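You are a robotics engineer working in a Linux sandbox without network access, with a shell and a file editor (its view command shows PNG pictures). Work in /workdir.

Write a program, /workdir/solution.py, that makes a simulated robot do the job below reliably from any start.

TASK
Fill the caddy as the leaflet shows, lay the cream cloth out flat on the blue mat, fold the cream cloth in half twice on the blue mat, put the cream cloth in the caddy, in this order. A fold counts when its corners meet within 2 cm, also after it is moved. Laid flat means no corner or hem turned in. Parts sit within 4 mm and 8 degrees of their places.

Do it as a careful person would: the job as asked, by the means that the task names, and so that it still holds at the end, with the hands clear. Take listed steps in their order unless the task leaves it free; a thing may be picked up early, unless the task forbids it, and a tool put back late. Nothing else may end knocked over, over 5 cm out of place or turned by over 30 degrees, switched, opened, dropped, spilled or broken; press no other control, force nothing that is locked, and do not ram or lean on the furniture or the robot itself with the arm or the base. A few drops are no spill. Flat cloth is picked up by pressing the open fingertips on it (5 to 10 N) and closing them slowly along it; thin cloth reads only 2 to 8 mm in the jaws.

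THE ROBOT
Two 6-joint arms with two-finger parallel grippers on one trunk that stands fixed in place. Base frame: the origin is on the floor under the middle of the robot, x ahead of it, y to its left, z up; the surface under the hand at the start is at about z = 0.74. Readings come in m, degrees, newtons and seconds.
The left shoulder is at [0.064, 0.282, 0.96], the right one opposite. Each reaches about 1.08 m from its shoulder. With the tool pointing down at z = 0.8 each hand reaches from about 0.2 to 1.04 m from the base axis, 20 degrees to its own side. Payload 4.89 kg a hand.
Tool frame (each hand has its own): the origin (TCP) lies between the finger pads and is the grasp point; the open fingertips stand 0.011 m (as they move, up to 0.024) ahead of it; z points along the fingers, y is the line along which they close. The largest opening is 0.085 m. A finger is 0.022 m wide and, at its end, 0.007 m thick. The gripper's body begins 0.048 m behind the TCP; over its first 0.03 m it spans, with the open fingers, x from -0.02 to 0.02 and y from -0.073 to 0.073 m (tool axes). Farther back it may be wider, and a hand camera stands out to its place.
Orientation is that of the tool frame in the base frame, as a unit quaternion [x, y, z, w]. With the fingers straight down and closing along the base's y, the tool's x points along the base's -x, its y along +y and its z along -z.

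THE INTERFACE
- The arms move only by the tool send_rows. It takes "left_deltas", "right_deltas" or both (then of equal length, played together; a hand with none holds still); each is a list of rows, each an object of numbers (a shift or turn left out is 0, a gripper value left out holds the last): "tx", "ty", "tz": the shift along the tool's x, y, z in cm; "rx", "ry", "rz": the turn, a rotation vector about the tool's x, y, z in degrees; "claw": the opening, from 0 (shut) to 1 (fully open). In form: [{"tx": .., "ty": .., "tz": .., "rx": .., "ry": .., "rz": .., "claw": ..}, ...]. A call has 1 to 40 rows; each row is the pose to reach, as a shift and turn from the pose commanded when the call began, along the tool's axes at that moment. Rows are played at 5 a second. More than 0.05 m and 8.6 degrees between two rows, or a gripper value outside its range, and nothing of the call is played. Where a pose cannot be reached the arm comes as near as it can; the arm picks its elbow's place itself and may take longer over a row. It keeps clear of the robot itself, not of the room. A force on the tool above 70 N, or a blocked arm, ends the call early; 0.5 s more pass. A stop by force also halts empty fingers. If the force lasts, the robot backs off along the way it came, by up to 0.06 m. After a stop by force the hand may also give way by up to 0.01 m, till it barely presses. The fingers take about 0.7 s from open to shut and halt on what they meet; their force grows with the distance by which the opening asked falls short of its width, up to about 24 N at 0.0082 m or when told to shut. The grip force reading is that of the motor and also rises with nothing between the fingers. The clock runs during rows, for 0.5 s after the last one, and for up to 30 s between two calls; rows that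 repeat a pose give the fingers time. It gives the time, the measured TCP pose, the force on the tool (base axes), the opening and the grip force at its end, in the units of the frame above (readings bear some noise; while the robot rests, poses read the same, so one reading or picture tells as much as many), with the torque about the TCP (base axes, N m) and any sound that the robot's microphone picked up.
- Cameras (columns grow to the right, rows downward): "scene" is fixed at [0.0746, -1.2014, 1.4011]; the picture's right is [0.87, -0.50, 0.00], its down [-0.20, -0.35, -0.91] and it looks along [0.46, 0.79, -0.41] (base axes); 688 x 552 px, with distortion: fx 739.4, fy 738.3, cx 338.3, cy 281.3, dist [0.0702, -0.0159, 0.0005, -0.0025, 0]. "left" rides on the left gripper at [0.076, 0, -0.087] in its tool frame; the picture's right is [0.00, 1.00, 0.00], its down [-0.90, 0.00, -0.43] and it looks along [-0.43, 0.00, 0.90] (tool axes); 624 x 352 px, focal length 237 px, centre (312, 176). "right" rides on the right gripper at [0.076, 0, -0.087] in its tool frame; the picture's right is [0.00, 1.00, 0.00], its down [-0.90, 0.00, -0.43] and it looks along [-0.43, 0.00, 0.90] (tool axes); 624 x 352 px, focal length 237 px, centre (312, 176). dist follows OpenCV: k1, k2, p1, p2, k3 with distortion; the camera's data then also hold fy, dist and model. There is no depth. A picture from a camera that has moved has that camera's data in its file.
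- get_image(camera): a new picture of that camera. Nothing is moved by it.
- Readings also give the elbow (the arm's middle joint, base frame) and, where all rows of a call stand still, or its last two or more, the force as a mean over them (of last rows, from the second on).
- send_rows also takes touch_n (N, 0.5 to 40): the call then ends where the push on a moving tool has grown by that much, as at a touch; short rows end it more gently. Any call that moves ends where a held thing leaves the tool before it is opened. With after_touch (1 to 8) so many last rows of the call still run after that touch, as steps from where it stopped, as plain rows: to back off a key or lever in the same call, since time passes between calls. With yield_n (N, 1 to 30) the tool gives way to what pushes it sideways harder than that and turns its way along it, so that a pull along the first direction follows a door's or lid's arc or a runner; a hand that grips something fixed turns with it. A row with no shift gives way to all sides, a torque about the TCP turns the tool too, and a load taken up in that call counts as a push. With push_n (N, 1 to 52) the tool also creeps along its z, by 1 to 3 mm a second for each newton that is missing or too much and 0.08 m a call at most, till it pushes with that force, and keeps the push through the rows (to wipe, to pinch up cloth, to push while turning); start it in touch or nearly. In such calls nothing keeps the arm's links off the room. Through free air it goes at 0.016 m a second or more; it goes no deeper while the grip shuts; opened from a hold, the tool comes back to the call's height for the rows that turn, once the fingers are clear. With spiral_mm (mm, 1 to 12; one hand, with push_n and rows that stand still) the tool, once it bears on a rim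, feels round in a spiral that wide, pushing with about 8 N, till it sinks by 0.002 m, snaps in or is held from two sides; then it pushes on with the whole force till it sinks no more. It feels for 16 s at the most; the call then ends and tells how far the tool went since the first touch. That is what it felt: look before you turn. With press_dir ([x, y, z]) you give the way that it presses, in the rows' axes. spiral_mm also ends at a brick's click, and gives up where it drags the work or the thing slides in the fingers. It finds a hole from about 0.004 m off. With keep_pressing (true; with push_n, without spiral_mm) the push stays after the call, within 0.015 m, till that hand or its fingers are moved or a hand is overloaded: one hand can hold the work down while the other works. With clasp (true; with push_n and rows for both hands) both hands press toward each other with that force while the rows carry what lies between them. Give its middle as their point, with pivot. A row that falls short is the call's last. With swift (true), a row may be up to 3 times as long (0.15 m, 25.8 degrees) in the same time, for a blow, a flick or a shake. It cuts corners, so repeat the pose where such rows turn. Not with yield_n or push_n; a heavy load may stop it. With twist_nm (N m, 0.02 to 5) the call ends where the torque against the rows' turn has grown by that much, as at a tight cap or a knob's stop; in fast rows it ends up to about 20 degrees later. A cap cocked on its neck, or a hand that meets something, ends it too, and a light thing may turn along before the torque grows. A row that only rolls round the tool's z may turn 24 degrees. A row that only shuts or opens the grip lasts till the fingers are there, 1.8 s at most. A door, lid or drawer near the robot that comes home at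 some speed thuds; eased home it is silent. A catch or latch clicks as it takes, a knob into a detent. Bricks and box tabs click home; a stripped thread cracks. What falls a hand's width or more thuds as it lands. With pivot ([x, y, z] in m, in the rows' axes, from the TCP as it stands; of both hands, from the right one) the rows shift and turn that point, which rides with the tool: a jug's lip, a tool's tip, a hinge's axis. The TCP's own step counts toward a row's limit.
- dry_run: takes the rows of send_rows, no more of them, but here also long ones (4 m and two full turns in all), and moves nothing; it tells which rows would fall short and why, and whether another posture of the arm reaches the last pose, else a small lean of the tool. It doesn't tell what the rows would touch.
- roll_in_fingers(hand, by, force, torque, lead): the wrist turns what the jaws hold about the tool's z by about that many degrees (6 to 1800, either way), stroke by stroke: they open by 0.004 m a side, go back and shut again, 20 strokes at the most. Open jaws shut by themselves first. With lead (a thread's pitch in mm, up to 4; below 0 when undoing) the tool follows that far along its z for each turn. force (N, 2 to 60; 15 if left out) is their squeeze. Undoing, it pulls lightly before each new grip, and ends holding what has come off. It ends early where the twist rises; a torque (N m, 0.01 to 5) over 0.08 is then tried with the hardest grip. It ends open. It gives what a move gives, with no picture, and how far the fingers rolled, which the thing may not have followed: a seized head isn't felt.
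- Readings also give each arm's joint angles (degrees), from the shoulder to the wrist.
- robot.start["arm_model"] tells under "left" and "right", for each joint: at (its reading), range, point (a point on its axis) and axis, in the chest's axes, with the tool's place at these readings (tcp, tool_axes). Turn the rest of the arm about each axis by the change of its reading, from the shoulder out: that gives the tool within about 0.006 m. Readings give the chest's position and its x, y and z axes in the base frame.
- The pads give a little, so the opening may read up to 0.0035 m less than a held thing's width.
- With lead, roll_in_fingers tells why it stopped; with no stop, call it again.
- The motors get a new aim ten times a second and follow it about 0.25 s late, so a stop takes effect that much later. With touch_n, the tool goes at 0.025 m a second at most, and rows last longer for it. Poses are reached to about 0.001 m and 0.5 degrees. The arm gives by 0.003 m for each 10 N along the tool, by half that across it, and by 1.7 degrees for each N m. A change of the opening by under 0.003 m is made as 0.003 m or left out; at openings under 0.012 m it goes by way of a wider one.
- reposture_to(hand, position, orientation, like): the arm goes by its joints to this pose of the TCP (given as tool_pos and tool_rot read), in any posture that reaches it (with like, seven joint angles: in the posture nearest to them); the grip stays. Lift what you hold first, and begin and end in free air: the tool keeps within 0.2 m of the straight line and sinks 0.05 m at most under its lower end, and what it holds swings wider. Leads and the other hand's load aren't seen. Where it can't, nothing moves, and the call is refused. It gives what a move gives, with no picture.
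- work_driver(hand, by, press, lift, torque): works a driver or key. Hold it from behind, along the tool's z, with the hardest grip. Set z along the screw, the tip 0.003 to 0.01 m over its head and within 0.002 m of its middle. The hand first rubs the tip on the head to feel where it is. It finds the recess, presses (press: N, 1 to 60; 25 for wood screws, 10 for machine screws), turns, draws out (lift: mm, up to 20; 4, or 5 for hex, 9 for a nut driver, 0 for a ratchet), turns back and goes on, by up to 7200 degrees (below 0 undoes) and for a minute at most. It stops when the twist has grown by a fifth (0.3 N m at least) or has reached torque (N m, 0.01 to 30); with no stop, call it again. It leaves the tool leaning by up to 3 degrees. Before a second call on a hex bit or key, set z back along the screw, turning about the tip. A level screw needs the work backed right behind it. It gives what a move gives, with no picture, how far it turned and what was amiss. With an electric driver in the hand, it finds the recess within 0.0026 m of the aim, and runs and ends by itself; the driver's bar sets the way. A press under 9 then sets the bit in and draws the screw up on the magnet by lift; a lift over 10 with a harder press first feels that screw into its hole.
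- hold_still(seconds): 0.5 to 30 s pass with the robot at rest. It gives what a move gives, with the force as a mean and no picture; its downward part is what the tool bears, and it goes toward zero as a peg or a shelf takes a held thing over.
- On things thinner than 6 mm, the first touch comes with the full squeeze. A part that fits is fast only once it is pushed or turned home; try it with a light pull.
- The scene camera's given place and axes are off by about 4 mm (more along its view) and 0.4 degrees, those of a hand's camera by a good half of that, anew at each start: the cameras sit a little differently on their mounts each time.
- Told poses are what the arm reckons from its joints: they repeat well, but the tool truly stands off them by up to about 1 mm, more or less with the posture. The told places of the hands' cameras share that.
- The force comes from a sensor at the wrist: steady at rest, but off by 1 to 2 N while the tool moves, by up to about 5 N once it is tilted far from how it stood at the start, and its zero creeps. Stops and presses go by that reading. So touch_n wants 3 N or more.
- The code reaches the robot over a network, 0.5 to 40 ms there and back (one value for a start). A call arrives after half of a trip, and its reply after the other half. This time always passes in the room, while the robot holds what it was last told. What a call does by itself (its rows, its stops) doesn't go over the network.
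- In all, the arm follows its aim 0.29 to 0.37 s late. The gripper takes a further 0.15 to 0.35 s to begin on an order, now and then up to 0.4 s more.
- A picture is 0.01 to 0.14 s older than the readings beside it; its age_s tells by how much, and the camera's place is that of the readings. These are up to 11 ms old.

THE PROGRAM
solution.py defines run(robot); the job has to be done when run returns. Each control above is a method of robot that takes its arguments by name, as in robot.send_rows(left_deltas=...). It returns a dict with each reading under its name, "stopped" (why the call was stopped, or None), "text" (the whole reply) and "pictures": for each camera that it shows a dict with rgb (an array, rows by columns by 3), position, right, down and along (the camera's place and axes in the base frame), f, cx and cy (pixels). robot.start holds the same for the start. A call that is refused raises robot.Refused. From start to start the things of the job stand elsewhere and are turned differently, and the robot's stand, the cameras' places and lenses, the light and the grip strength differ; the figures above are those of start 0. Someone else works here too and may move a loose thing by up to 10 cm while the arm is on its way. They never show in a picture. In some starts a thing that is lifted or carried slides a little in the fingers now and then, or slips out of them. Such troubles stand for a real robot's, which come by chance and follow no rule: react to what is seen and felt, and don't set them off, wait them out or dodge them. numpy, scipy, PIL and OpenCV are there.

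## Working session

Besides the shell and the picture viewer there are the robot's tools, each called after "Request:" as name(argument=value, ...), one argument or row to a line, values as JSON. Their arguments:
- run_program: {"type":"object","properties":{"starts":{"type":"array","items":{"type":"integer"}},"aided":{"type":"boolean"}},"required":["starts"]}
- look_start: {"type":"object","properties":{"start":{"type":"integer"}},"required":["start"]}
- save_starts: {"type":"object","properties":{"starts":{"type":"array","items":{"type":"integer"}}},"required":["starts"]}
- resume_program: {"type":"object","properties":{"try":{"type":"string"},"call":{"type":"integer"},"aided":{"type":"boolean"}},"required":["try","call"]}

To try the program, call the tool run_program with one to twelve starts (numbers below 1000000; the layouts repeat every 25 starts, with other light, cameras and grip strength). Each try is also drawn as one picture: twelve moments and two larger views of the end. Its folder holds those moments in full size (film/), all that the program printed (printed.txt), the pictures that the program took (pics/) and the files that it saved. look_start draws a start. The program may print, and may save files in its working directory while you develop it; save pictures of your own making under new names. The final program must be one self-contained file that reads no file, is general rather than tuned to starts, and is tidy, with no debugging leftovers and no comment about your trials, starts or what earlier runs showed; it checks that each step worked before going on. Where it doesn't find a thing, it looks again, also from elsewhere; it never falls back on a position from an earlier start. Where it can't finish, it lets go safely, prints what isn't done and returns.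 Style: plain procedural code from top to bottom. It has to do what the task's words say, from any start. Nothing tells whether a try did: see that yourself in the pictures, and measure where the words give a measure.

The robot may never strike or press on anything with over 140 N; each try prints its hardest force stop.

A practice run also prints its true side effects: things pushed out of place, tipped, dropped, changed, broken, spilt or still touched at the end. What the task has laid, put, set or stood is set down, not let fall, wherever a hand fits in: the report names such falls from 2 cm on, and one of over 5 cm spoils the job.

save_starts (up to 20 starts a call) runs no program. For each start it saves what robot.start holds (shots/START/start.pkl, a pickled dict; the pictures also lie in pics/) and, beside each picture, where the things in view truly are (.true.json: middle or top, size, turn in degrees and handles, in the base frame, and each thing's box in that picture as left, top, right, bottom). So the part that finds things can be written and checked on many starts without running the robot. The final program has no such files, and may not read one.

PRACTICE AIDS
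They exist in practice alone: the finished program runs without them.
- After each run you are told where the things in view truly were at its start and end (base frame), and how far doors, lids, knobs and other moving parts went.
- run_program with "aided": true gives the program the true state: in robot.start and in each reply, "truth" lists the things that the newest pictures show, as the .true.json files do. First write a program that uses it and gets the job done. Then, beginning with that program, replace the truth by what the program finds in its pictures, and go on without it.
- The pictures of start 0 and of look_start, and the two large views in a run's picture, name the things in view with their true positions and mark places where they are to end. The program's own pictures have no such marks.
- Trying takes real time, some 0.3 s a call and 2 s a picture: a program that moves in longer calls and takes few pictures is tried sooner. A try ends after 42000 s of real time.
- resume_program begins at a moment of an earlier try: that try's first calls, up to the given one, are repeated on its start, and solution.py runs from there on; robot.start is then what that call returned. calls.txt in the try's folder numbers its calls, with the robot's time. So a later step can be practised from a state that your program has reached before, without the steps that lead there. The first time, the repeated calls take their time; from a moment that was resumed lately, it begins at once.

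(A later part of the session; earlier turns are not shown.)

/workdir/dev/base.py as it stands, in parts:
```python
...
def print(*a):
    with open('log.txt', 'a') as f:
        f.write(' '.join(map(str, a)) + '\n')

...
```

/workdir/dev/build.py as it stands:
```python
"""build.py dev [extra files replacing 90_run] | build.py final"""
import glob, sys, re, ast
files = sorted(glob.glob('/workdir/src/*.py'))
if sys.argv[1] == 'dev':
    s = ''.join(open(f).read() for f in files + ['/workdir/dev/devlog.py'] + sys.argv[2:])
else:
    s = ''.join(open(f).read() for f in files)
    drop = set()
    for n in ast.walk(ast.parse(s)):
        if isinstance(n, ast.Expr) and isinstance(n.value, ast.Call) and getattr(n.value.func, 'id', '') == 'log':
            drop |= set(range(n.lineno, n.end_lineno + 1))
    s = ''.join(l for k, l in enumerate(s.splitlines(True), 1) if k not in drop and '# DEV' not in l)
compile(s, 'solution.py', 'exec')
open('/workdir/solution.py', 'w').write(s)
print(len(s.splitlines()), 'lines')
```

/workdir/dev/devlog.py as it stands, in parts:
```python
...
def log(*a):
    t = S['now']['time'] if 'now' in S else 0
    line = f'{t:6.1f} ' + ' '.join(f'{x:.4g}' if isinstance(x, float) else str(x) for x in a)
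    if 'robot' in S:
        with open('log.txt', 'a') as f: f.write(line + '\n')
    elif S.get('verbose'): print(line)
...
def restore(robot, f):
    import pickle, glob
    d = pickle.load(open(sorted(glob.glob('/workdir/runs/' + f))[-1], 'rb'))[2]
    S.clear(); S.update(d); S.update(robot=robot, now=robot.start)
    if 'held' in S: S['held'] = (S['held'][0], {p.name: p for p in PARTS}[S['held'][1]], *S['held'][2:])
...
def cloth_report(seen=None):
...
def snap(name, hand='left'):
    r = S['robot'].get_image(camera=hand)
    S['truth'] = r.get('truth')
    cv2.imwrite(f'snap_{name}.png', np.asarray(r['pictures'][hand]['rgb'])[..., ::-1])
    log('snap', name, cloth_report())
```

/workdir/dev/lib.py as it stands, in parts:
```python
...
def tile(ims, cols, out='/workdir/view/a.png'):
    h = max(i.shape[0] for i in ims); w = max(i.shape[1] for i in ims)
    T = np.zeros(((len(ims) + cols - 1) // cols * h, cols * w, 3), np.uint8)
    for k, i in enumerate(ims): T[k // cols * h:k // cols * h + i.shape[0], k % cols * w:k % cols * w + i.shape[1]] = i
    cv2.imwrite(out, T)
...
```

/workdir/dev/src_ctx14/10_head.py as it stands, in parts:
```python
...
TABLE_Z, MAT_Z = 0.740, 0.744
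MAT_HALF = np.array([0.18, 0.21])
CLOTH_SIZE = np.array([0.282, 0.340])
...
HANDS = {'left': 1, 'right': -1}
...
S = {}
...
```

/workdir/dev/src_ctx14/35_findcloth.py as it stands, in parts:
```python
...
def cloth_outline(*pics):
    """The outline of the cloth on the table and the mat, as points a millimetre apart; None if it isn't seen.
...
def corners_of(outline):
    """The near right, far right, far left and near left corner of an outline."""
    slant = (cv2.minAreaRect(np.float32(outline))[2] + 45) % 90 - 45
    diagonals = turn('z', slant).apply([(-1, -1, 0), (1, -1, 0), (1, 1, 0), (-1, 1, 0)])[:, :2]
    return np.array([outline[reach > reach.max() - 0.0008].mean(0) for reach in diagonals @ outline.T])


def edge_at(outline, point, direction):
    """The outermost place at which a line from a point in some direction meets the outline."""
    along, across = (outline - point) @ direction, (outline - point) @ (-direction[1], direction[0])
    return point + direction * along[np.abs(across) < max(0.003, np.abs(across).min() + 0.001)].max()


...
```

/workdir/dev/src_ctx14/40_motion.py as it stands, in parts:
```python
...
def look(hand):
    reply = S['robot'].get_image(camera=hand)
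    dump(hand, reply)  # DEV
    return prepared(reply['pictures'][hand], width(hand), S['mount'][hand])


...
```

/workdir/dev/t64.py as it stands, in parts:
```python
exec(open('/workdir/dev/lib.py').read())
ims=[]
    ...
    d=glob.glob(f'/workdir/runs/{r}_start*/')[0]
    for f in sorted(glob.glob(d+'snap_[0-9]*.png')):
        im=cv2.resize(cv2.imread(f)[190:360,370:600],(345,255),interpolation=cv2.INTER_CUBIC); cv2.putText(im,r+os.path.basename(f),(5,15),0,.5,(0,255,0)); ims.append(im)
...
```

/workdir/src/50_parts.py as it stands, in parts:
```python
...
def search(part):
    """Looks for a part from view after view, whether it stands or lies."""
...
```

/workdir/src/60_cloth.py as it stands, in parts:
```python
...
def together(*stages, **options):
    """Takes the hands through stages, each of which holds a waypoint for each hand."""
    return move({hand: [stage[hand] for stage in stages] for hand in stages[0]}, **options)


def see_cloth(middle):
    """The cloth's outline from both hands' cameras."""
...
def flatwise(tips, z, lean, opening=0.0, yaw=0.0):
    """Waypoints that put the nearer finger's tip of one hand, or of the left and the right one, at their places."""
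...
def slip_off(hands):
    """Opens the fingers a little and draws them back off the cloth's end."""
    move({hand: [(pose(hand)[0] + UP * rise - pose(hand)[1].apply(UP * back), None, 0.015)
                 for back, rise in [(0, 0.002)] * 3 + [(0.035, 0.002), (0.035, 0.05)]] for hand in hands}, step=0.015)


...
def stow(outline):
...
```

```bash
cd /workdir && python3 - <<'E'
import glob,re,numpy as np
for r in ('096','088'):
  for d in sorted(glob.glob(f'runs/{r}_start*')):
    L=open(d+'/log.txt').read().split('STEP second_fold')
    if len(L)<2: continue
    pre=[l for l in L[-2].splitlines() if ' cloth ' in l][-1]
    L=L[-1].splitlines()
    g=lambda l: np.array(eval(re.search(r'true (\[\[.*?\]\])',l).group(1)))
    try:
        P=g(pre); sc=g([l for l in L if 'scooped' in l][0]); h=g([l for l in L if 'hang' in l][0])
        e=[l for l in L if '  end ' in l][0]; E=np.array(eval(re.search(r'\] (\[\[.*?\]\])',e).group(1)))
        pl=[l for l in L if 'placed' in l][0]; c=[l for l in L if ' cloth ' in l][0]; C=np.array(eval(re.search(r'\] (\[\[.*?\]\])',c).group(1)))
        en=[l for l in L if 'END' in l]
    except Exception as x: continue
    print(d[5:].ljust(13),'lie c2-c1 y',P[1,1]-P[0,1],'c1',P[0,[0,2]],'sc',sc[0,[0,2]],'| hang c2-c1',(h[1]-h[0])[:2],'c3-c1',(h[2]-h[0])[:2],'c1z',h[0,2],'| laid y',E[1,1]-E[0,1],E[2,1]-E[0,1],'top',re.search(r'top 0.(\d+)',pl).group(1).ljust(3,'0'),'| rel c1-c2',C[0]-C[1],'c0-c2',(C[3]-C[1])[0],'END',en[0].split()[-1] if en else '')
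E
```

```text
096_start200  lie c2-c1 y 6 c1 [-228   -6] sc [-215   19] | hang c2-c1 [-10   3] c3-c1 [-10   8] c1z 301 | laid y 3 11 top 767 | rel c1-c2 [10  4  5] c0-c2 5 END 9
096_start201  lie c2-c1 y 3 c1 [-229   -6] sc [-215   19] | hang c2-c1 [-11  10] c3-c1 [-11  14] c1z 300 | laid y 9 17 top 779 | rel c1-c2 [ 4  5 13] c0-c2 1 END 12
096_start202  lie c2-c1 y 3 c1 [-224   -4] sc [-214   20] | hang c2-c1 [-2 -2] c3-c1 [-2  4] c1z 300 | laid y -1 6 top 766 | rel c1-c2 [12  4  6] c0-c2 8 END 14
096_start203  lie c2-c1 y 3 c1 [-227   -6] sc [-214   20] | hang c2-c1 [-9  8] c3-c1 [-13  11] c1z 299 | laid y 7 13 top 766 | rel c1-c2 [7 6 4] c0-c2 1 END 12
096_start204  lie c2-c1 y 7 c1 [-227   -5] sc [-213   17] | hang c2-c1 [-5 13] c3-c1 [-6 17] c1z 297 | laid y 13 18 top 777 | rel c1-c2 [3 7 6] c0-c2 3 END 11
096_start206  lie c2-c1 y 5 c1 [-228   -6] sc [-215   20] | hang c2-c1 [-17   7] c3-c1 [-16  11] c1z 300 | laid y 6 16 top 776 | rel c1-c2 [7 6 7] c0-c2 6 END 16
096_start208  lie c2-c1 y 5 c1 [-229   -5] sc [-215   19] | hang c2-c1 [-13  12] c3-c1 [-13  16] c1z 298 | laid y 10 15 top 775 | rel c1-c2 [8 7 9] c0-c2 3 END 9
096_start209  lie c2-c1 y 4 c1 [-230   -6] sc [-215   18] | hang c2-c1 [-10  14] c3-c1 [-10  17] c1z 298 | laid y 15 19 top 776 | rel c1-c2 [ 1  9 13] c0-c2 1 END 20
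096_start211  lie c2-c1 y 5 c1 [-229   -5] sc [-215   20] | hang c2-c1 [-17  12] c3-c1 [-16  16] c1z 300 | laid y 8 17 top 779 | rel c1-c2 [ 1  8 13] c0-c2 -1 END 17
096_start212  lie c2-c1 y 5 c1 [-228   -5] sc [-216   19] | hang c2-c1 [-14  11] c3-c1 [-14  14] c1z 299 | laid y 9 14 top 775 | rel c1-c2 [ 1  9 15] c0-c2 0 END 23
096_start217  lie c2-c1 y 7 c1 [-230   -6] sc [-215   18] | hang c2-c1 [-2 13] c3-c1 [-7 19] c1z 299 | laid y 11 18 top 777 | rel c1-c2 [ 2  7 12] c0-c2 0 END 16
096_start218  lie c2-c1 y 6 c1 [-228   -5] sc [-216   21] | hang c2-c1 [-10   6] c3-c1 [-11  12] c1z 301 | laid y 5 16 top 778 | rel c1-c2 [8 2 6] c0-c2 5 END 15
088_start1    lie c2-c1 y 3 c1 [-228   -6] sc [-214   19] | hang c2-c1 [-11  10] c3-c1 [-12  13] c1z 299 | laid y 12 15 top 773 | rel c1-c2 [4 4 9] c0-c2 1 END 8
088_start17   lie c2-c1 y 7 c1 [-228   -5] sc [-215   20] | hang c2-c1 [ 0 12] c3-c1 [-18  15] c1z 299 | laid y 9 12 top 773 | rel c1-c2 [0 9 8] c0-c2 -2 END 17
088_start19   lie c2-c1 y 5 c1 [-228   -9] sc [-215   20] | hang c2-c1 [-9 10] c3-c1 [-9 16] c1z 300 | laid y 7 14 top 778 | rel c1-c2 [7 3 5] c0-c2 4 END 10
088_start20   lie c2-c1 y 4 c1 [-227   -7] sc [-214   18] | hang c2-c1 [-12   8] c3-c1 [-11  12] c1z 299 | laid y 8 14 top 768 | rel c1-c2 [8 6 6] c0-c2 4 END 9
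088_start22   lie c2-c1 y 5 c1 [-227   -5] sc [-216   21] | hang c2-c1 [-5  7] c3-c1 [-8 12] c1z 301 | laid y 6 17 top 777 | rel c1-c2 [4 5 6] c0-c2 1 END 18
088_start26   lie c2-c1 y 7 c1 [-227   -4] sc [-214   19] | hang c2-c1 [11 10] c3-c1 [ 9 17] c1z 300 | laid y 8 19 top 778 | rel c1-c2 [4 2 4] c0-c2 2 END 14
088_start28   lie c2-c1 y 4 c1 [-227   -5] sc [-216   21] | hang c2-c1 [-8  5] c3-c1 [-11  11] c1z 300 | laid y 3 14 top 774 | rel c1-c2 [1 8 4] c0-c2 -1 END 15
088_start3    lie c2-c1 y 5 c1 [-227   -7] sc [-215   19] | hang c2-c1 [-1 12] c3-c1 [-5 17] c1z 298 | laid y 9 12 top 769 | rel c1-c2 [3 8 5] c0-c2 3 END 
088_start34   lie c2-c1 y 5 c1 [-228   -5] sc [-215   20] | hang c2-c1 [-11   5] c3-c1 [-14   9] c1z 300 | laid y 7 13 top 777 | rel c1-c2 [6 3 4] c0-c2 3 END 9
088_start42   lie c2-c1 y 7 c1 [-228   -5] sc [-215   19] | hang c2-c1 [13 12] c3-c1 [ 6 18] c1z 300 | laid y 9 21 top 780 | rel c1-c2 [ 3  5 10] c0-c2 -1 END 13
088_start45   lie c2-c1 y 4 c1 [-226   -5] sc [-215   20] | hang c2-c1 [-10   1] c3-c1 [-10   6] c1z 300 | laid y 1 13 top 774 | rel c1-c2 [10  5  7] c0-c2 7 END 17
```

```bash
cd /workdir && for s in 212 209; do t=$(grep scooped runs/096_start$s/log.txt | head -1 | awk '{print $1}'); echo $s $t; grep " $t s" runs/096_start$s/calls.txt; ls runs/096_start$s/d*.pkl | tail -14 | xargs -n1 basename | tr '\n' ' '; done
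cat > dev/s6.py <<'E'
def run(robot):
    import glob
    s = int(os.getcwd().split('start')[-1])
    restore(robot, sorted(glob.glob(f'/workdir/runs/096_start{s}/d*see_cloth.pkl'))[-3][14:])
    outline = S['cloth']
    near = corners_of(outline)[0]
    crease = edge_at(outline, near + (0.03, 0.08), np.array([0, 1.0]))
    grips = {'left': crease[1] - 0.018, 'right': near[1] + 0.017}
    hang, end = CLOTH_SIZE[0] - 0.018, np.array([S['mat'][0] - MAT_HALF[0], near[1]])
    snap('00l'); snap('00r', 'right')

    def held_at(x, height, lean, toward=(0, 0)):
        ways = flatwise({hand: end + (x, y - near[1]) for hand, y in grips.items()}, MAT_Z + height, lean)
        ways['left'] = (ways['left'][0] + SKEW * np.array([toward[0], 0, toward[1]]), *ways['left'][1:])
        return ways

    def folded_back(angles):
        return [held_at(0.031 + 0.115 * (1 + np.cos(a)), 0.009 + 0.09 * np.sin(a), np.degrees(a) / 2 - 45, (-np.cos(a), -np.sin(a)))
                for a in np.radians(angles)]

    together(held_at(-0.01, 0.09, 15), held_at(0, hang + 0.02, 0, (0, -1)), step=0.02)
    log('  hang', cloth_report())
    snap('01l'); snap('01r', 'right')
    together(held_at(0.005, hang - 0.005, 0, (0, -1)), held_at(0.095, hang - 0.055, 0, (-0.3, -1)), held_at(0.21, 0.11, 0, (-0.7, -0.7)), step=0.015)
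    snap('02l'); snap('02r', 'right')
    end = end + (0.012, 0)
    together(*folded_back(range(90, 151, 15)), step=0.015)
    seen = cloth_outline(look('right'))
    if seen is not None:
        end = seen[np.argmax(seen @ (-1, -1) - (np.linalg.norm(seen - end, axis=1) > 0.05))]
    log('  end', end - S['mat'][:2], cloth_report())
    together(*folded_back((165, 180)), step=0.01)
    log('  placed', cloth_report())
    snap('03l'); snap('03r', 'right')
    slip_off(HANDS)
    outline = see_cloth(end + (0.07, 0.085))
    if STOW: stow(outline)
E
cat > dev/v.py <<'E'
SKEW = 0.007
STOW = True
E
python3 dev/build.py dev dev/s6.py dev/v.py
```

```text
212 474.1
287 474.1 s send_rows
d078_see_cloth.pkl d079_see_cloth.pkl d080_see_cloth.pkl d081_see_cloth.pkl d082_second_fold.pkl d083_see_cloth.pkl d084_see_cloth.pkl d085_first_found.pkl d086_take_folded.pkl d087_take_folded.pkl d088_scoop.pkl d089_take_folded.pkl d090_tow.pkl d091_stow.pkl 209 377.0
208 377.0 s send_rows
d047_see_cloth.pkl d048_see_cloth.pkl d049_see_cloth.pkl d050_see_cloth.pkl d051_second_fold.pkl d052_see_cloth.pkl d053_see_cloth.pkl d054_first_found.pkl d055_take_folded.pkl d056_take_folded.pkl d057_scoop.pkl d058_take_folded.pkl d059_tow.pkl d060_stow.pkl 1662 lines
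```

Request:
resume_program(
  try="096_start212",
  call=287,
  aided=true,
)

```text
start 212: the program ran to its end; ended at 566 s after 41 calls; force stops 0; side effects: none; picture: runs/097_start212/film.png
truly, at the start (base frame, m): blue starch bottle middle [0.741, 0.278, 0.803], turned -4.0 degrees; yellow stain stick middle [0.724, 0.197, 0.786], turned -21.0 degrees; round clothes brush middle [0.916, 0.401, 0.793], turned -78.0 degrees; green lint roll middle [0.827, 0.376, 0.79], turned -71.0 degrees; cream cloth middle [0.569, 0.336, 0.741], its own corners [[0.445, 0.515, 0.716], [0.442, 0.177, 0.707], [0.702, 0.164, 0.741], [0.695, 0.502, 0.741]], 94% lying open; blue mat top [0.675, -0.055, 0.744], turned -90.0 degrees; caddy top [0.623, -0.425, 0.744], turned -90.0 degrees
truly, at the end (base frame, m): blue starch bottle middle [0.769, -0.332, 0.808], turned 41.0 degrees; yellow stain stick middle [0.769, -0.39, 0.791], turned 24.0 degrees; round clothes brush middle [0.768, -0.452, 0.798], turned -33.0 degrees; green lint roll middle [0.772, -0.516, 0.795], turned -20.0 degrees; orange stopper middle [0.771, -0.516, 0.843], turned 26.0 degrees; cream cloth middle [0.625, -0.428, 0.755], its own corners [[0.653, -0.449, 0.747], [0.719, -0.471, 0.746], [0.632, -0.488, 0.745], [0.621, -0.498, 0.745]], 25% lying open; blue mat top [0.675, -0.055, 0.744], turned -90.0 degrees; caddy top [0.623, -0.425, 0.744], turned -90.0 degrees; caddy middle [0.66, -0.425, 0.772], turned -90.0 degrees; leaflet middle [1.009, -0.211, 0.873], turned -101.0 degrees
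```

```bash
cd /workdir && cat > dev/t65.py <<'E'
exec(open('/workdir/dev/lib.py').read())
ims=[]
d=glob.glob(f'/workdir/runs/{sys.argv[1]}_start*/')[0]
for f in sorted(glob.glob(d+'snap_[0-9]*.png')):
    im=cv2.imread(f)[:, 90:540]; cv2.putText(im,os.path.basename(f),(5,15),0,.5,(0,255,0)); ims.append(im)
tile(ims,4)
os.system(f'grep -v snap {d}log.txt | cut -c1-150')
E
python3 dev/t65.py 097
```

```text
 475.9   SETTLED stopped in row 7 (right hand): the held thing left the tool; the commanded pose is now the measured one [(0.002, array(27.)), (0.0, a
 479.1   hang true [[-229, 153, 163], [-115, 98, 1], [-129, 94, 1], [-229, 168, 164]] open 0.12 top 1.036 B-T near [ 0. 15.  1.] far [-14.  -4.]
 487.5   end [-0.168  -0.1595] at [-88, 84, 1] [[55, -36, 0], [-27, 14, 0], [-43, 9, 0], [16, 12, 1]] top 0.808 SPREAD 108
 489.5   placed at [-89, 84, 1] [[54, -35, 0], [-26, 14, 0], [-42, 9, 0], [15, 13, 1]] top 0.786 SPREAD 106
 496.3   cloth 0.02269 at [-89, 85, 1] [[54, -36, 0], [-26, 12, 0], [-42, 8, 0], [15, 16, 1]] top 0.783 SPREAD 106
 509.7   pushed 0.083 [ 1.3  0.1 -0.6] at [-160, 99, 0] [[35, -46, 1], [-16, 14, 1], [-31, 16, -3], [13, 16, 2]] top 0.79 SPREAD 91
 515.7   overhang 0.007 at [-161, 97, 0] [[30, -51, 1], [-15, 16, 1], [-30, 17, -3], [15, 17, 2]] top 0.786 SPREAD 91
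 525.6   pushed 0.0965 [ 1.2 -0.2  0. ] at [-176, 98, -1] [[27, -50, 2], [-14, 15, -2], [-29, 17, -2], [14, 19, 3]] top 0.789 SPREAD 87
 531.6   overhang 0.022 at [-176, 98, -1] [[27, -51, 2], [-13, 15, -2], [-28, 17, -2], [15, 18, 4]] top 0.787 SPREAD 88
 548.1   scooped at [-182, 97, 0] [[25, -53, 1], [-17, 14, -3], [-30, 23, -3], [20, 18, 5]] top 0.785 SPREAD 94
 548.1   hold? [(0.0079, array(8.9))]
 550.5   turned [-0.0932  0.4306  0.0106] at [-125, 66, 3] [[55, -16, -2], [-29, -9, -3], [-25, -5, 5], [0, 29, 2]] top 0.785 SPREAD 85
 559.0   laid 0.0079 at [-20, -421, 2] [[62, 4, 0], [-23, -13, -1], [-35, -16, 2], [-3, 26, 1]] top 0.786 SPREAD 100
 559.0   hold? [(0.0079, array(8.9))]
 566.2   END at [-20, -422, 2] [[63, 6, 0], [-24, -12, -1], [-35, -22, -1], [-3, 27, 1]] top 0.786 SPREAD 102
 566.2   in bin 0.4356 0
```

View /workdir/view/a.png

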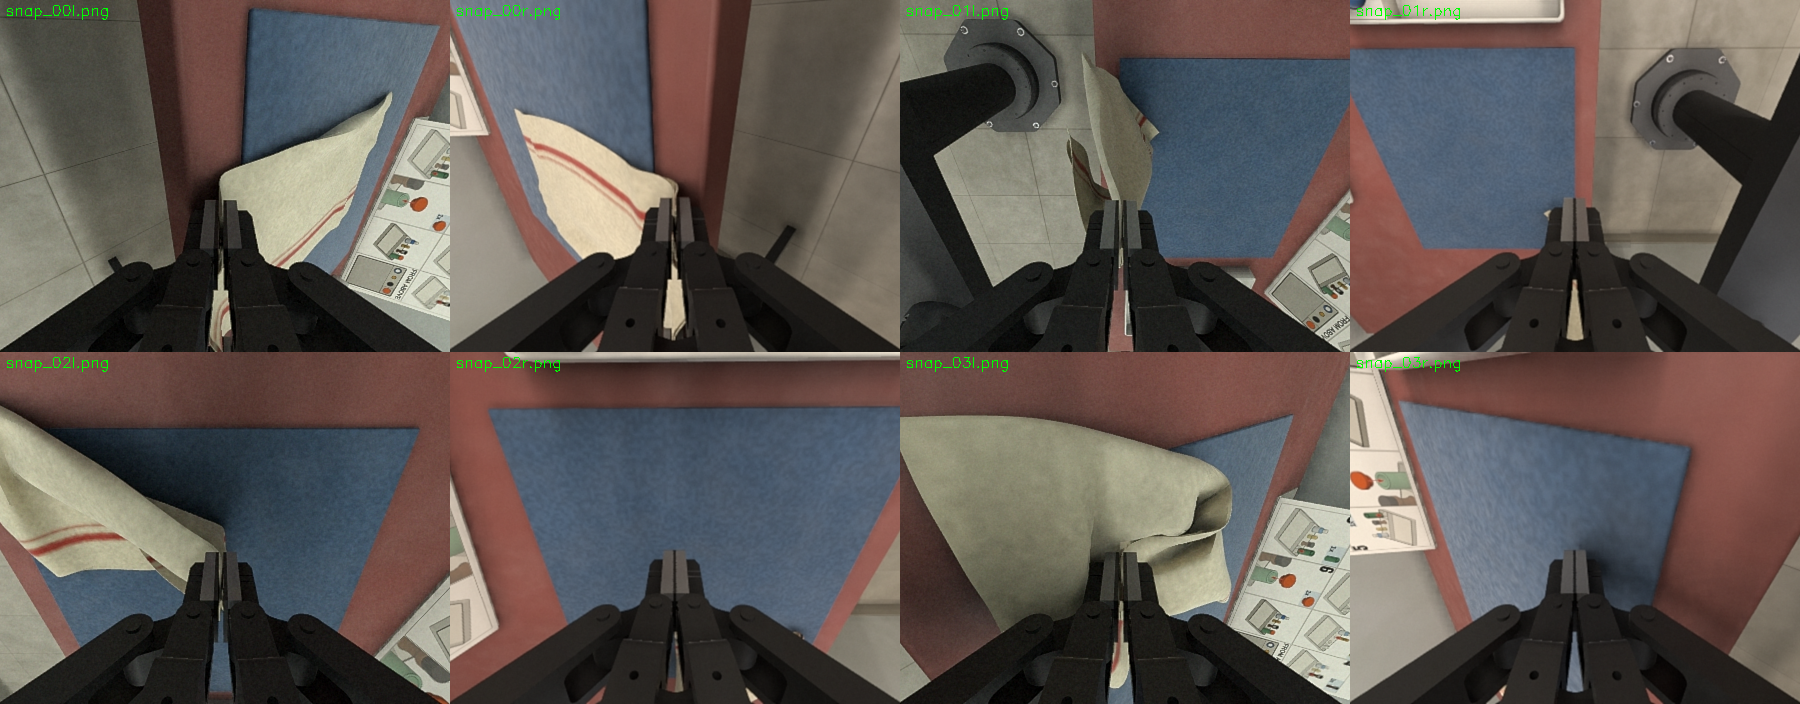

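```bash
cd /workdir; wc -l src/*.py; cat src/10_head.py src/40_motion.py
```

```text
  103 src/10_head.py
  244 src/20_vision.py
  193 src/30_findparts.py
   60 src/35_findcloth.py
  157 src/40_motion.py
  393 src/50_parts.py
  374 src/60_cloth.py
   20 src/90_run.py
 1544 total
"""Fills the ironing caddy, lays the cloth flat on the mat, folds it twice and puts it in the caddy."""
import re
from collections import namedtuple
from itertools import product
from operator import itemgetter

import cv2
import numpy as np
from scipy.optimize import least_squares
from scipy.spatial.transform import Rotation as Rot

UP = np.array([0.0, 0.0, 1.0])
TABLE_Z, MAT_Z = 0.740, 0.744
MAT_HALF = np.array([0.18, 0.21])
CLOTH_SIZE = np.array([0.282, 0.340])
LEAFLET_HALF, LEAFLET_SLOPE = 0.21, np.array([0.45, 0.0, 0.893])
FULL_OPEN, PINCH, OVERHANG, SCOOP_LEAN = 0.085, 0.034, 0.014, 42
HANDS = {'left': 1, 'right': -1}
CLOTH_STEPS = ['lay the cloth flat', 'fold it once', 'fold it again', 'put it in the caddy']

# The caddy, from the middle of its underside.
CADDY_HALF = np.array([0.15, 0.13])
RIM_Z, FLOOR_Z, PEG_Z = 0.035, 0.005, 0.0637
BIN_MIDDLE = np.array([-0.037, 0.0, FLOOR_Z])
BIN_HALF = np.array([0.107, 0.124])
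HOLES = [((0.108, 0.094, RIM_Z), 0.022), ((0.108, 0.034, RIM_Z), 0.013), ((0.108, -0.028, RIM_Z), 0.018)]
PEG, PEG_RADIUS = np.array([0.111, -0.0914, 0.0]), 0.0153

# A part is a body of revolution made of convex pieces, each a list of (height, radius) in mm.
# grip: height of the TCP on it; seat: its foot's place in the caddy; mouth: the height at which it enters.
Part = namedtuple('Part', 'name colours pieces height radius grip seat mouth')
PARTS = BOTTLE, STICK, BRUSH, ROLL, STOPPER = [
    Part('starch bottle', ('blue', 'white'),
         [[(0, 20.7), (84.8, 20.8), (89.8, 19.2), (100, 12)], [(104, 13.3), (124.5, 13.3), (126, 12)]],
         0.126, 0.021, 0.084, (0.108, 0.094, FLOOR_Z), RIM_Z),
    Part('stain stick', ('yellow',), [[(0, 10), (1.8, 11.7), (63, 11.7)], [(63, 12.2), (90.7, 12.2), (92.2, 10.7)]],
         0.092, 0.012, 0.075, (0.108, 0.034, FLOOR_Z), RIM_Z),
    Part('clothes brush', ('brown', 'dark'),
         [[(0, 13), (3.6, 16.5), (32, 16.5), (45, 11.7)], [(45, 11.7), (62, 11.7)],
          [(62, 11.7), (72.6, 17.8), (81.8, 17.8)], [(81.8, 17.2), (105.6, 20.4)]],
         0.106, 0.020, 0.085, (0.108, -0.028, FLOOR_Z), RIM_Z),
    Part('lint roll', ('green',), [[(0, 23), (100, 23)], [(99.5, 16), (99.6, 16)]],
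         0.100, 0.023, 0.080, PEG + UP * FLOOR_Z, PEG_Z),
    Part('stopper', ('orange',), [[(0, 14), (14, 14)], [(14, 23.5), (23.5, 23.5), (25, 22)]],
         0.025, 0.0235, 0.036, PEG + UP * (FLOOR_Z + 0.086), FLOOR_Z + 0.100),
]
ROLL_GRIP = 0.0405  # The roll is a soft tube: squeezed harder than to this opening, it no longer fits its peg.

# Means and spreads of log(red/green), log(blue/green) and log brightness relative to the table's.
COLOURS = {
    'table': ((0.42, -0.10, 0.0), (0.07, 0.07, 0.45)),
    'mat': ((-0.20, 0.18, 0.0), (0.06, 0.06, 0.45)),
    'cloth': ((0.05, -0.17, 0.6), (0.05, 0.05, 0.40)),
    'white': ((0.02, -0.06, 0.7), (0.05, 0.05, 0.40)),
    'dark': ((0.02, -0.05, -0.8), (0.07, 0.09, 0.55)),
    'blue': ((-0.50, 0.40, -0.2), (0.13, 0.10, 0.45)),
    'yellow': ((0.26, -1.35, -0.1), (0.10, 0.38, 0.50)),
    'brown': ((0.47, -0.46, -0.7), (0.10, 0.13, 0.40)),
    'green': ((-0.37, -0.30, -0.1), (0.10, 0.10, 0.60)),
    'orange': ((0.70, -0.80, 0.1), (0.12, 0.20, 0.45)),
}

# What the program has learnt so far: the robot, its last reply, the cameras' corrections, mat and caddy.
S = {}


class Trouble(Exception):
    """A step did not work; the message says how."""


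# ---------------------------------------------------------------- geometry

def unit(v):
    v = np.asarray(v, float)
    return v / np.linalg.norm(v)


def at(xy, z):
    return np.array([xy[0], xy[1], z], float)


def turn(axis, degrees):
    return Rot.from_euler(axis, degrees, degrees=True)


def down(yaw=0.0, lean=0.0, roll=0.0):
    """Fingers down, closing along y; lean points them toward +x, roll toward +y, then yaw turns all that."""
    return turn('z', yaw) * turn('x', roll) * turn('y', 180 - lean)


def ahead(opening):
    """How far the fingertips stand ahead of the TCP."""
    return 0.024 - 0.013 * (opening / FULL_OPEN) ** 2.6


def heading(v):
    return np.degrees(np.arctan2(v[1], v[0]))


def grid(*axes):
    return np.stack(np.meshgrid(*axes, indexing='ij'), -1)




# ---------------------------------------------------------------- moving

def reading(hand, name):
    return np.array(S['now'][f'{hand}_{name}'], float)


def pose(hand):
    return reading(hand, 'tool_pos'), Rot.from_quat(reading(hand, 'tool_rot'))


def width(hand):
    return float(reading(hand, 'gripper_width'))


def play(paths, **options):
    """Plays rows of (place, rotation, opening) for one or both hands. Tells whether it ended on a touch."""
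    first, count = 0, max(len(path) for path in paths.values())
    while first < count:
        for hand, path in paths.items():
            tcp, axes = pose(hand)
            options[hand + '_deltas'] = rows = []
            for k in range(first, min(first + 40, count)):
                place, rot, opening = path[min(k, len(path) - 1)]
                place = within_reach(hand, place, rot, 0)
                numbers = *axes.inv().apply(place - tcp) * 100, *(axes.inv() * rot).as_rotvec(degrees=True)
                rows.append(dict(zip(('tx', 'ty', 'tz', 'rx', 'ry', 'rz'), map(float, numbers))))
                if opening is not None:
                    rows[-1]['claw'] = float(np.clip(opening / FULL_OPEN, 0, 1))
        try:
            S['now'] = S['robot'].send_rows(**options)
        except S['robot'].Refused as refusal:
            raise Trouble(f'a move was refused: {refusal}')
        stopped = S['now']['stopped']
        if stopped and 'as much as was asked' in stopped:
            return True
        if stopped and 'left the tool' in stopped and 'held' not in S:  # Cloth that settles in the fingers does this too.
            log('  SETTLED', stopped, [(width(h), reading(h, 'finger_force')) for h in paths])
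            first += max(int(re.search(r'row (\d+)|$', stopped).group(1) or 40) - 2, 1)
        elif stopped:
            raise Trouble(stopped)
        else:
            first += 40
    return False


def move(goals, step=0.045, **options):
    """Takes one or both hands along straight lines through lists of (place, rotation, opening).

    None keeps a value. Tells whether the move ended on a touch."""
    paths = {hand: [(*pose(hand), None)] for hand in goals}
    for k in range(max(len(way) for way in goals.values())):
        legs = {}
        for hand, way in goals.items():
            (start, before, _), (place, rot, opening) = paths[hand][-1], way[min(k, len(way) - 1)]
            turns = [(down().inv() * r).as_rotvec(degrees=True) for r in (before, before if rot is None else rot)]
            legs[hand] = np.array([start, start if place is None else place]), np.array(turns), opening
        count = 1 + int(max(max(np.linalg.norm(places[1] - places[0]) / step, np.linalg.norm(turns[1] - turns[0]) / 8)
                            for places, turns, _ in legs.values()))
        for hand, (places, turns, opening) in legs.items():
            paths[hand] += [(place, down() * Rot.from_rotvec(twist, degrees=True), opening) for place, twist
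                            in zip(np.linspace(*places, count + 1)[1:], np.linspace(*turns, count + 1)[1:])]
    if play({hand: path[1:] for hand, path in paths.items()}, **options):
        return True
    for hand, path in paths.items():
        miss = (pose(hand)[0] - path[-1][0])[:2 if 'push_n' in options else 3]
        if np.linalg.norm(miss) > 0.012:
            log('short', hand, miss, ' '.join(l for l in S['now']['text'].splitlines() if not l.startswith(('left_','right_','chest','time')) or 'joint' in l)[:700])
            raise Trouble(f'the {hand} hand fell short of its goal')
    return False


def stay(hand, opening, rows=3):
    return [(*pose(hand), opening)] * rows


def way_to(hand, place, rot, opening, height=0.94):
    """Waypoints that lead up, across in front of the leaflet, and down to a pose."""
    start = pose(hand)[0]
    if np.linalg.norm((place - start)[:2]) < 0.02 and (pose(hand)[1].inv() * rot).magnitude() < 0.1:
        return [(place, rot, opening)]
    first, last = (at(p, max(p[2], height)) for p in (start, place))
    front = S['mat'][0] + 0.16 if 'mat' in S else np.inf
    before, after = (np.minimum(p, (front, np.inf, np.inf)) for p in (first, last))
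    return [(first, None, None), (before, None, opening), (after, rot, opening), (last, rot, opening),
            (place, rot, opening)]


def send(hand, place, rot, opening=FULL_OPEN):
    """Takes a hand to a pose and the other one out of its way."""
    other = 'left' if hand == 'right' else 'right'
    goals = {hand: way_to(hand, place, rot, opening)}
    side = HANDS[other]
    if side * (pose(other)[0][1] - place[1]) < 0.33 or pose(other)[0][2] < 0.92:
        y = side * max(side * pose(other)[0][1], side * place[1] + 0.36)
        goals[other] = way_to(other, np.array([0.56, np.clip(y, -0.62, 0.52), 0.98]), down(), FULL_OPEN)
    move(goals)


def look(hand):
    reply = S['robot'].get_image(camera=hand)
    dump(hand, reply)  # DEV
    return prepared(reply['pictures'][hand], width(hand), S['mount'][hand])


def look_from(hand, place, rot):
    send(hand, within_reach(hand, place, rot), rot)
    return look(hand)


def reach_left(hand, place, rot):
    """By how much the arm could stretch further at this pose; below 0 where it is out of reach."""
    side, fingers = HANDS[hand], rot.apply(UP)
    wrist = place - 0.242 * fingers - (0.06, 0.42 * side, 0.96)
    bearing = np.arctan2(wrist[1], wrist[0]) + side * np.arcsin(0.133 / max(np.hypot(*wrist[:2]), 0.14))
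    across = np.array([-np.sin(bearing), np.cos(bearing), 0])
    return 0.817 - np.linalg.norm(wrist - across * (wrist @ across) - 0.1 * unit(np.cross(fingers, across)))


def within_reach(hand, place, rot, spare=0.008):
    """The place, drawn in toward the arm as far as it has to be."""
    for _ in range(10):
        lack = spare - reach_left(hand, place, rot)
        if lack <= 0:
            break
        place = place - (lack + 0.0005) * unit(at(place[:2] - (0.06, 0.42 * HANDS[hand]), 0))
    return place


def hand_points(opening):
    """Points on the outside of the fingers, the gripper's body and the camera, in the tool's axes."""
    half = opening / 2
    flank = [(half, ahead(opening)), (half + 0.008, ahead(opening)), (half + 0.016, -0.015), (half + 0.03, -0.035),
             (0.073, -0.05), (0.06, -0.09)]
    return np.array([(x, side * y, z) for side in (-1, 1) for x in (-0.011, 0.011) for y, z in flank]
                    + [(x, 0, z) for x in (-0.04, 0.04) for z in (-0.08, -0.14, -0.2)]
                    + [(x, y, z) for x, z in ((0.06, -0.08), (0.095, -0.075)) for y in (-0.025, 0, 0.025)])


def clearance(points, skip=None):
    """How far the nearest of the points is from the leaflet, the caddy, a heap of cloth and the parts but skip."""
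    points = points.reshape(-1, 3)
    place, rot = S['caddy']
    local = rot.inv().apply(points - place)
    outside = (np.abs(local[:, :2]) - CADDY_HALF).max(1)
    inside = (BIN_HALF - np.abs(local - BIN_MIDDLE)[:, :2]).min(1)
    gaps = [from_leaflet(points), np.max([outside, inside, local[:, 2] - RIM_Z], 0).min()]
    if S['filled'] < len(PARTS) and area_of(S['cloth']) < 0.7 * CLOTH_SIZE.prod():
        low, high = at(S['cloth'].min(0), 0), at(S['cloth'].max(0), TABLE_Z + 0.05)
        gaps.append(np.maximum(low - points, points - high).max(1).min())
    for part in PARTS:
        if part is not skip and part.name in S['parts']:
            place, rot = S['parts'][part.name]
            x, y, z = rot.inv().apply(points - place).T
            gaps.append(np.max([np.hypot(x, y) - part.radius, z - part.height, -z], 0).min())
    return min(gaps)
```

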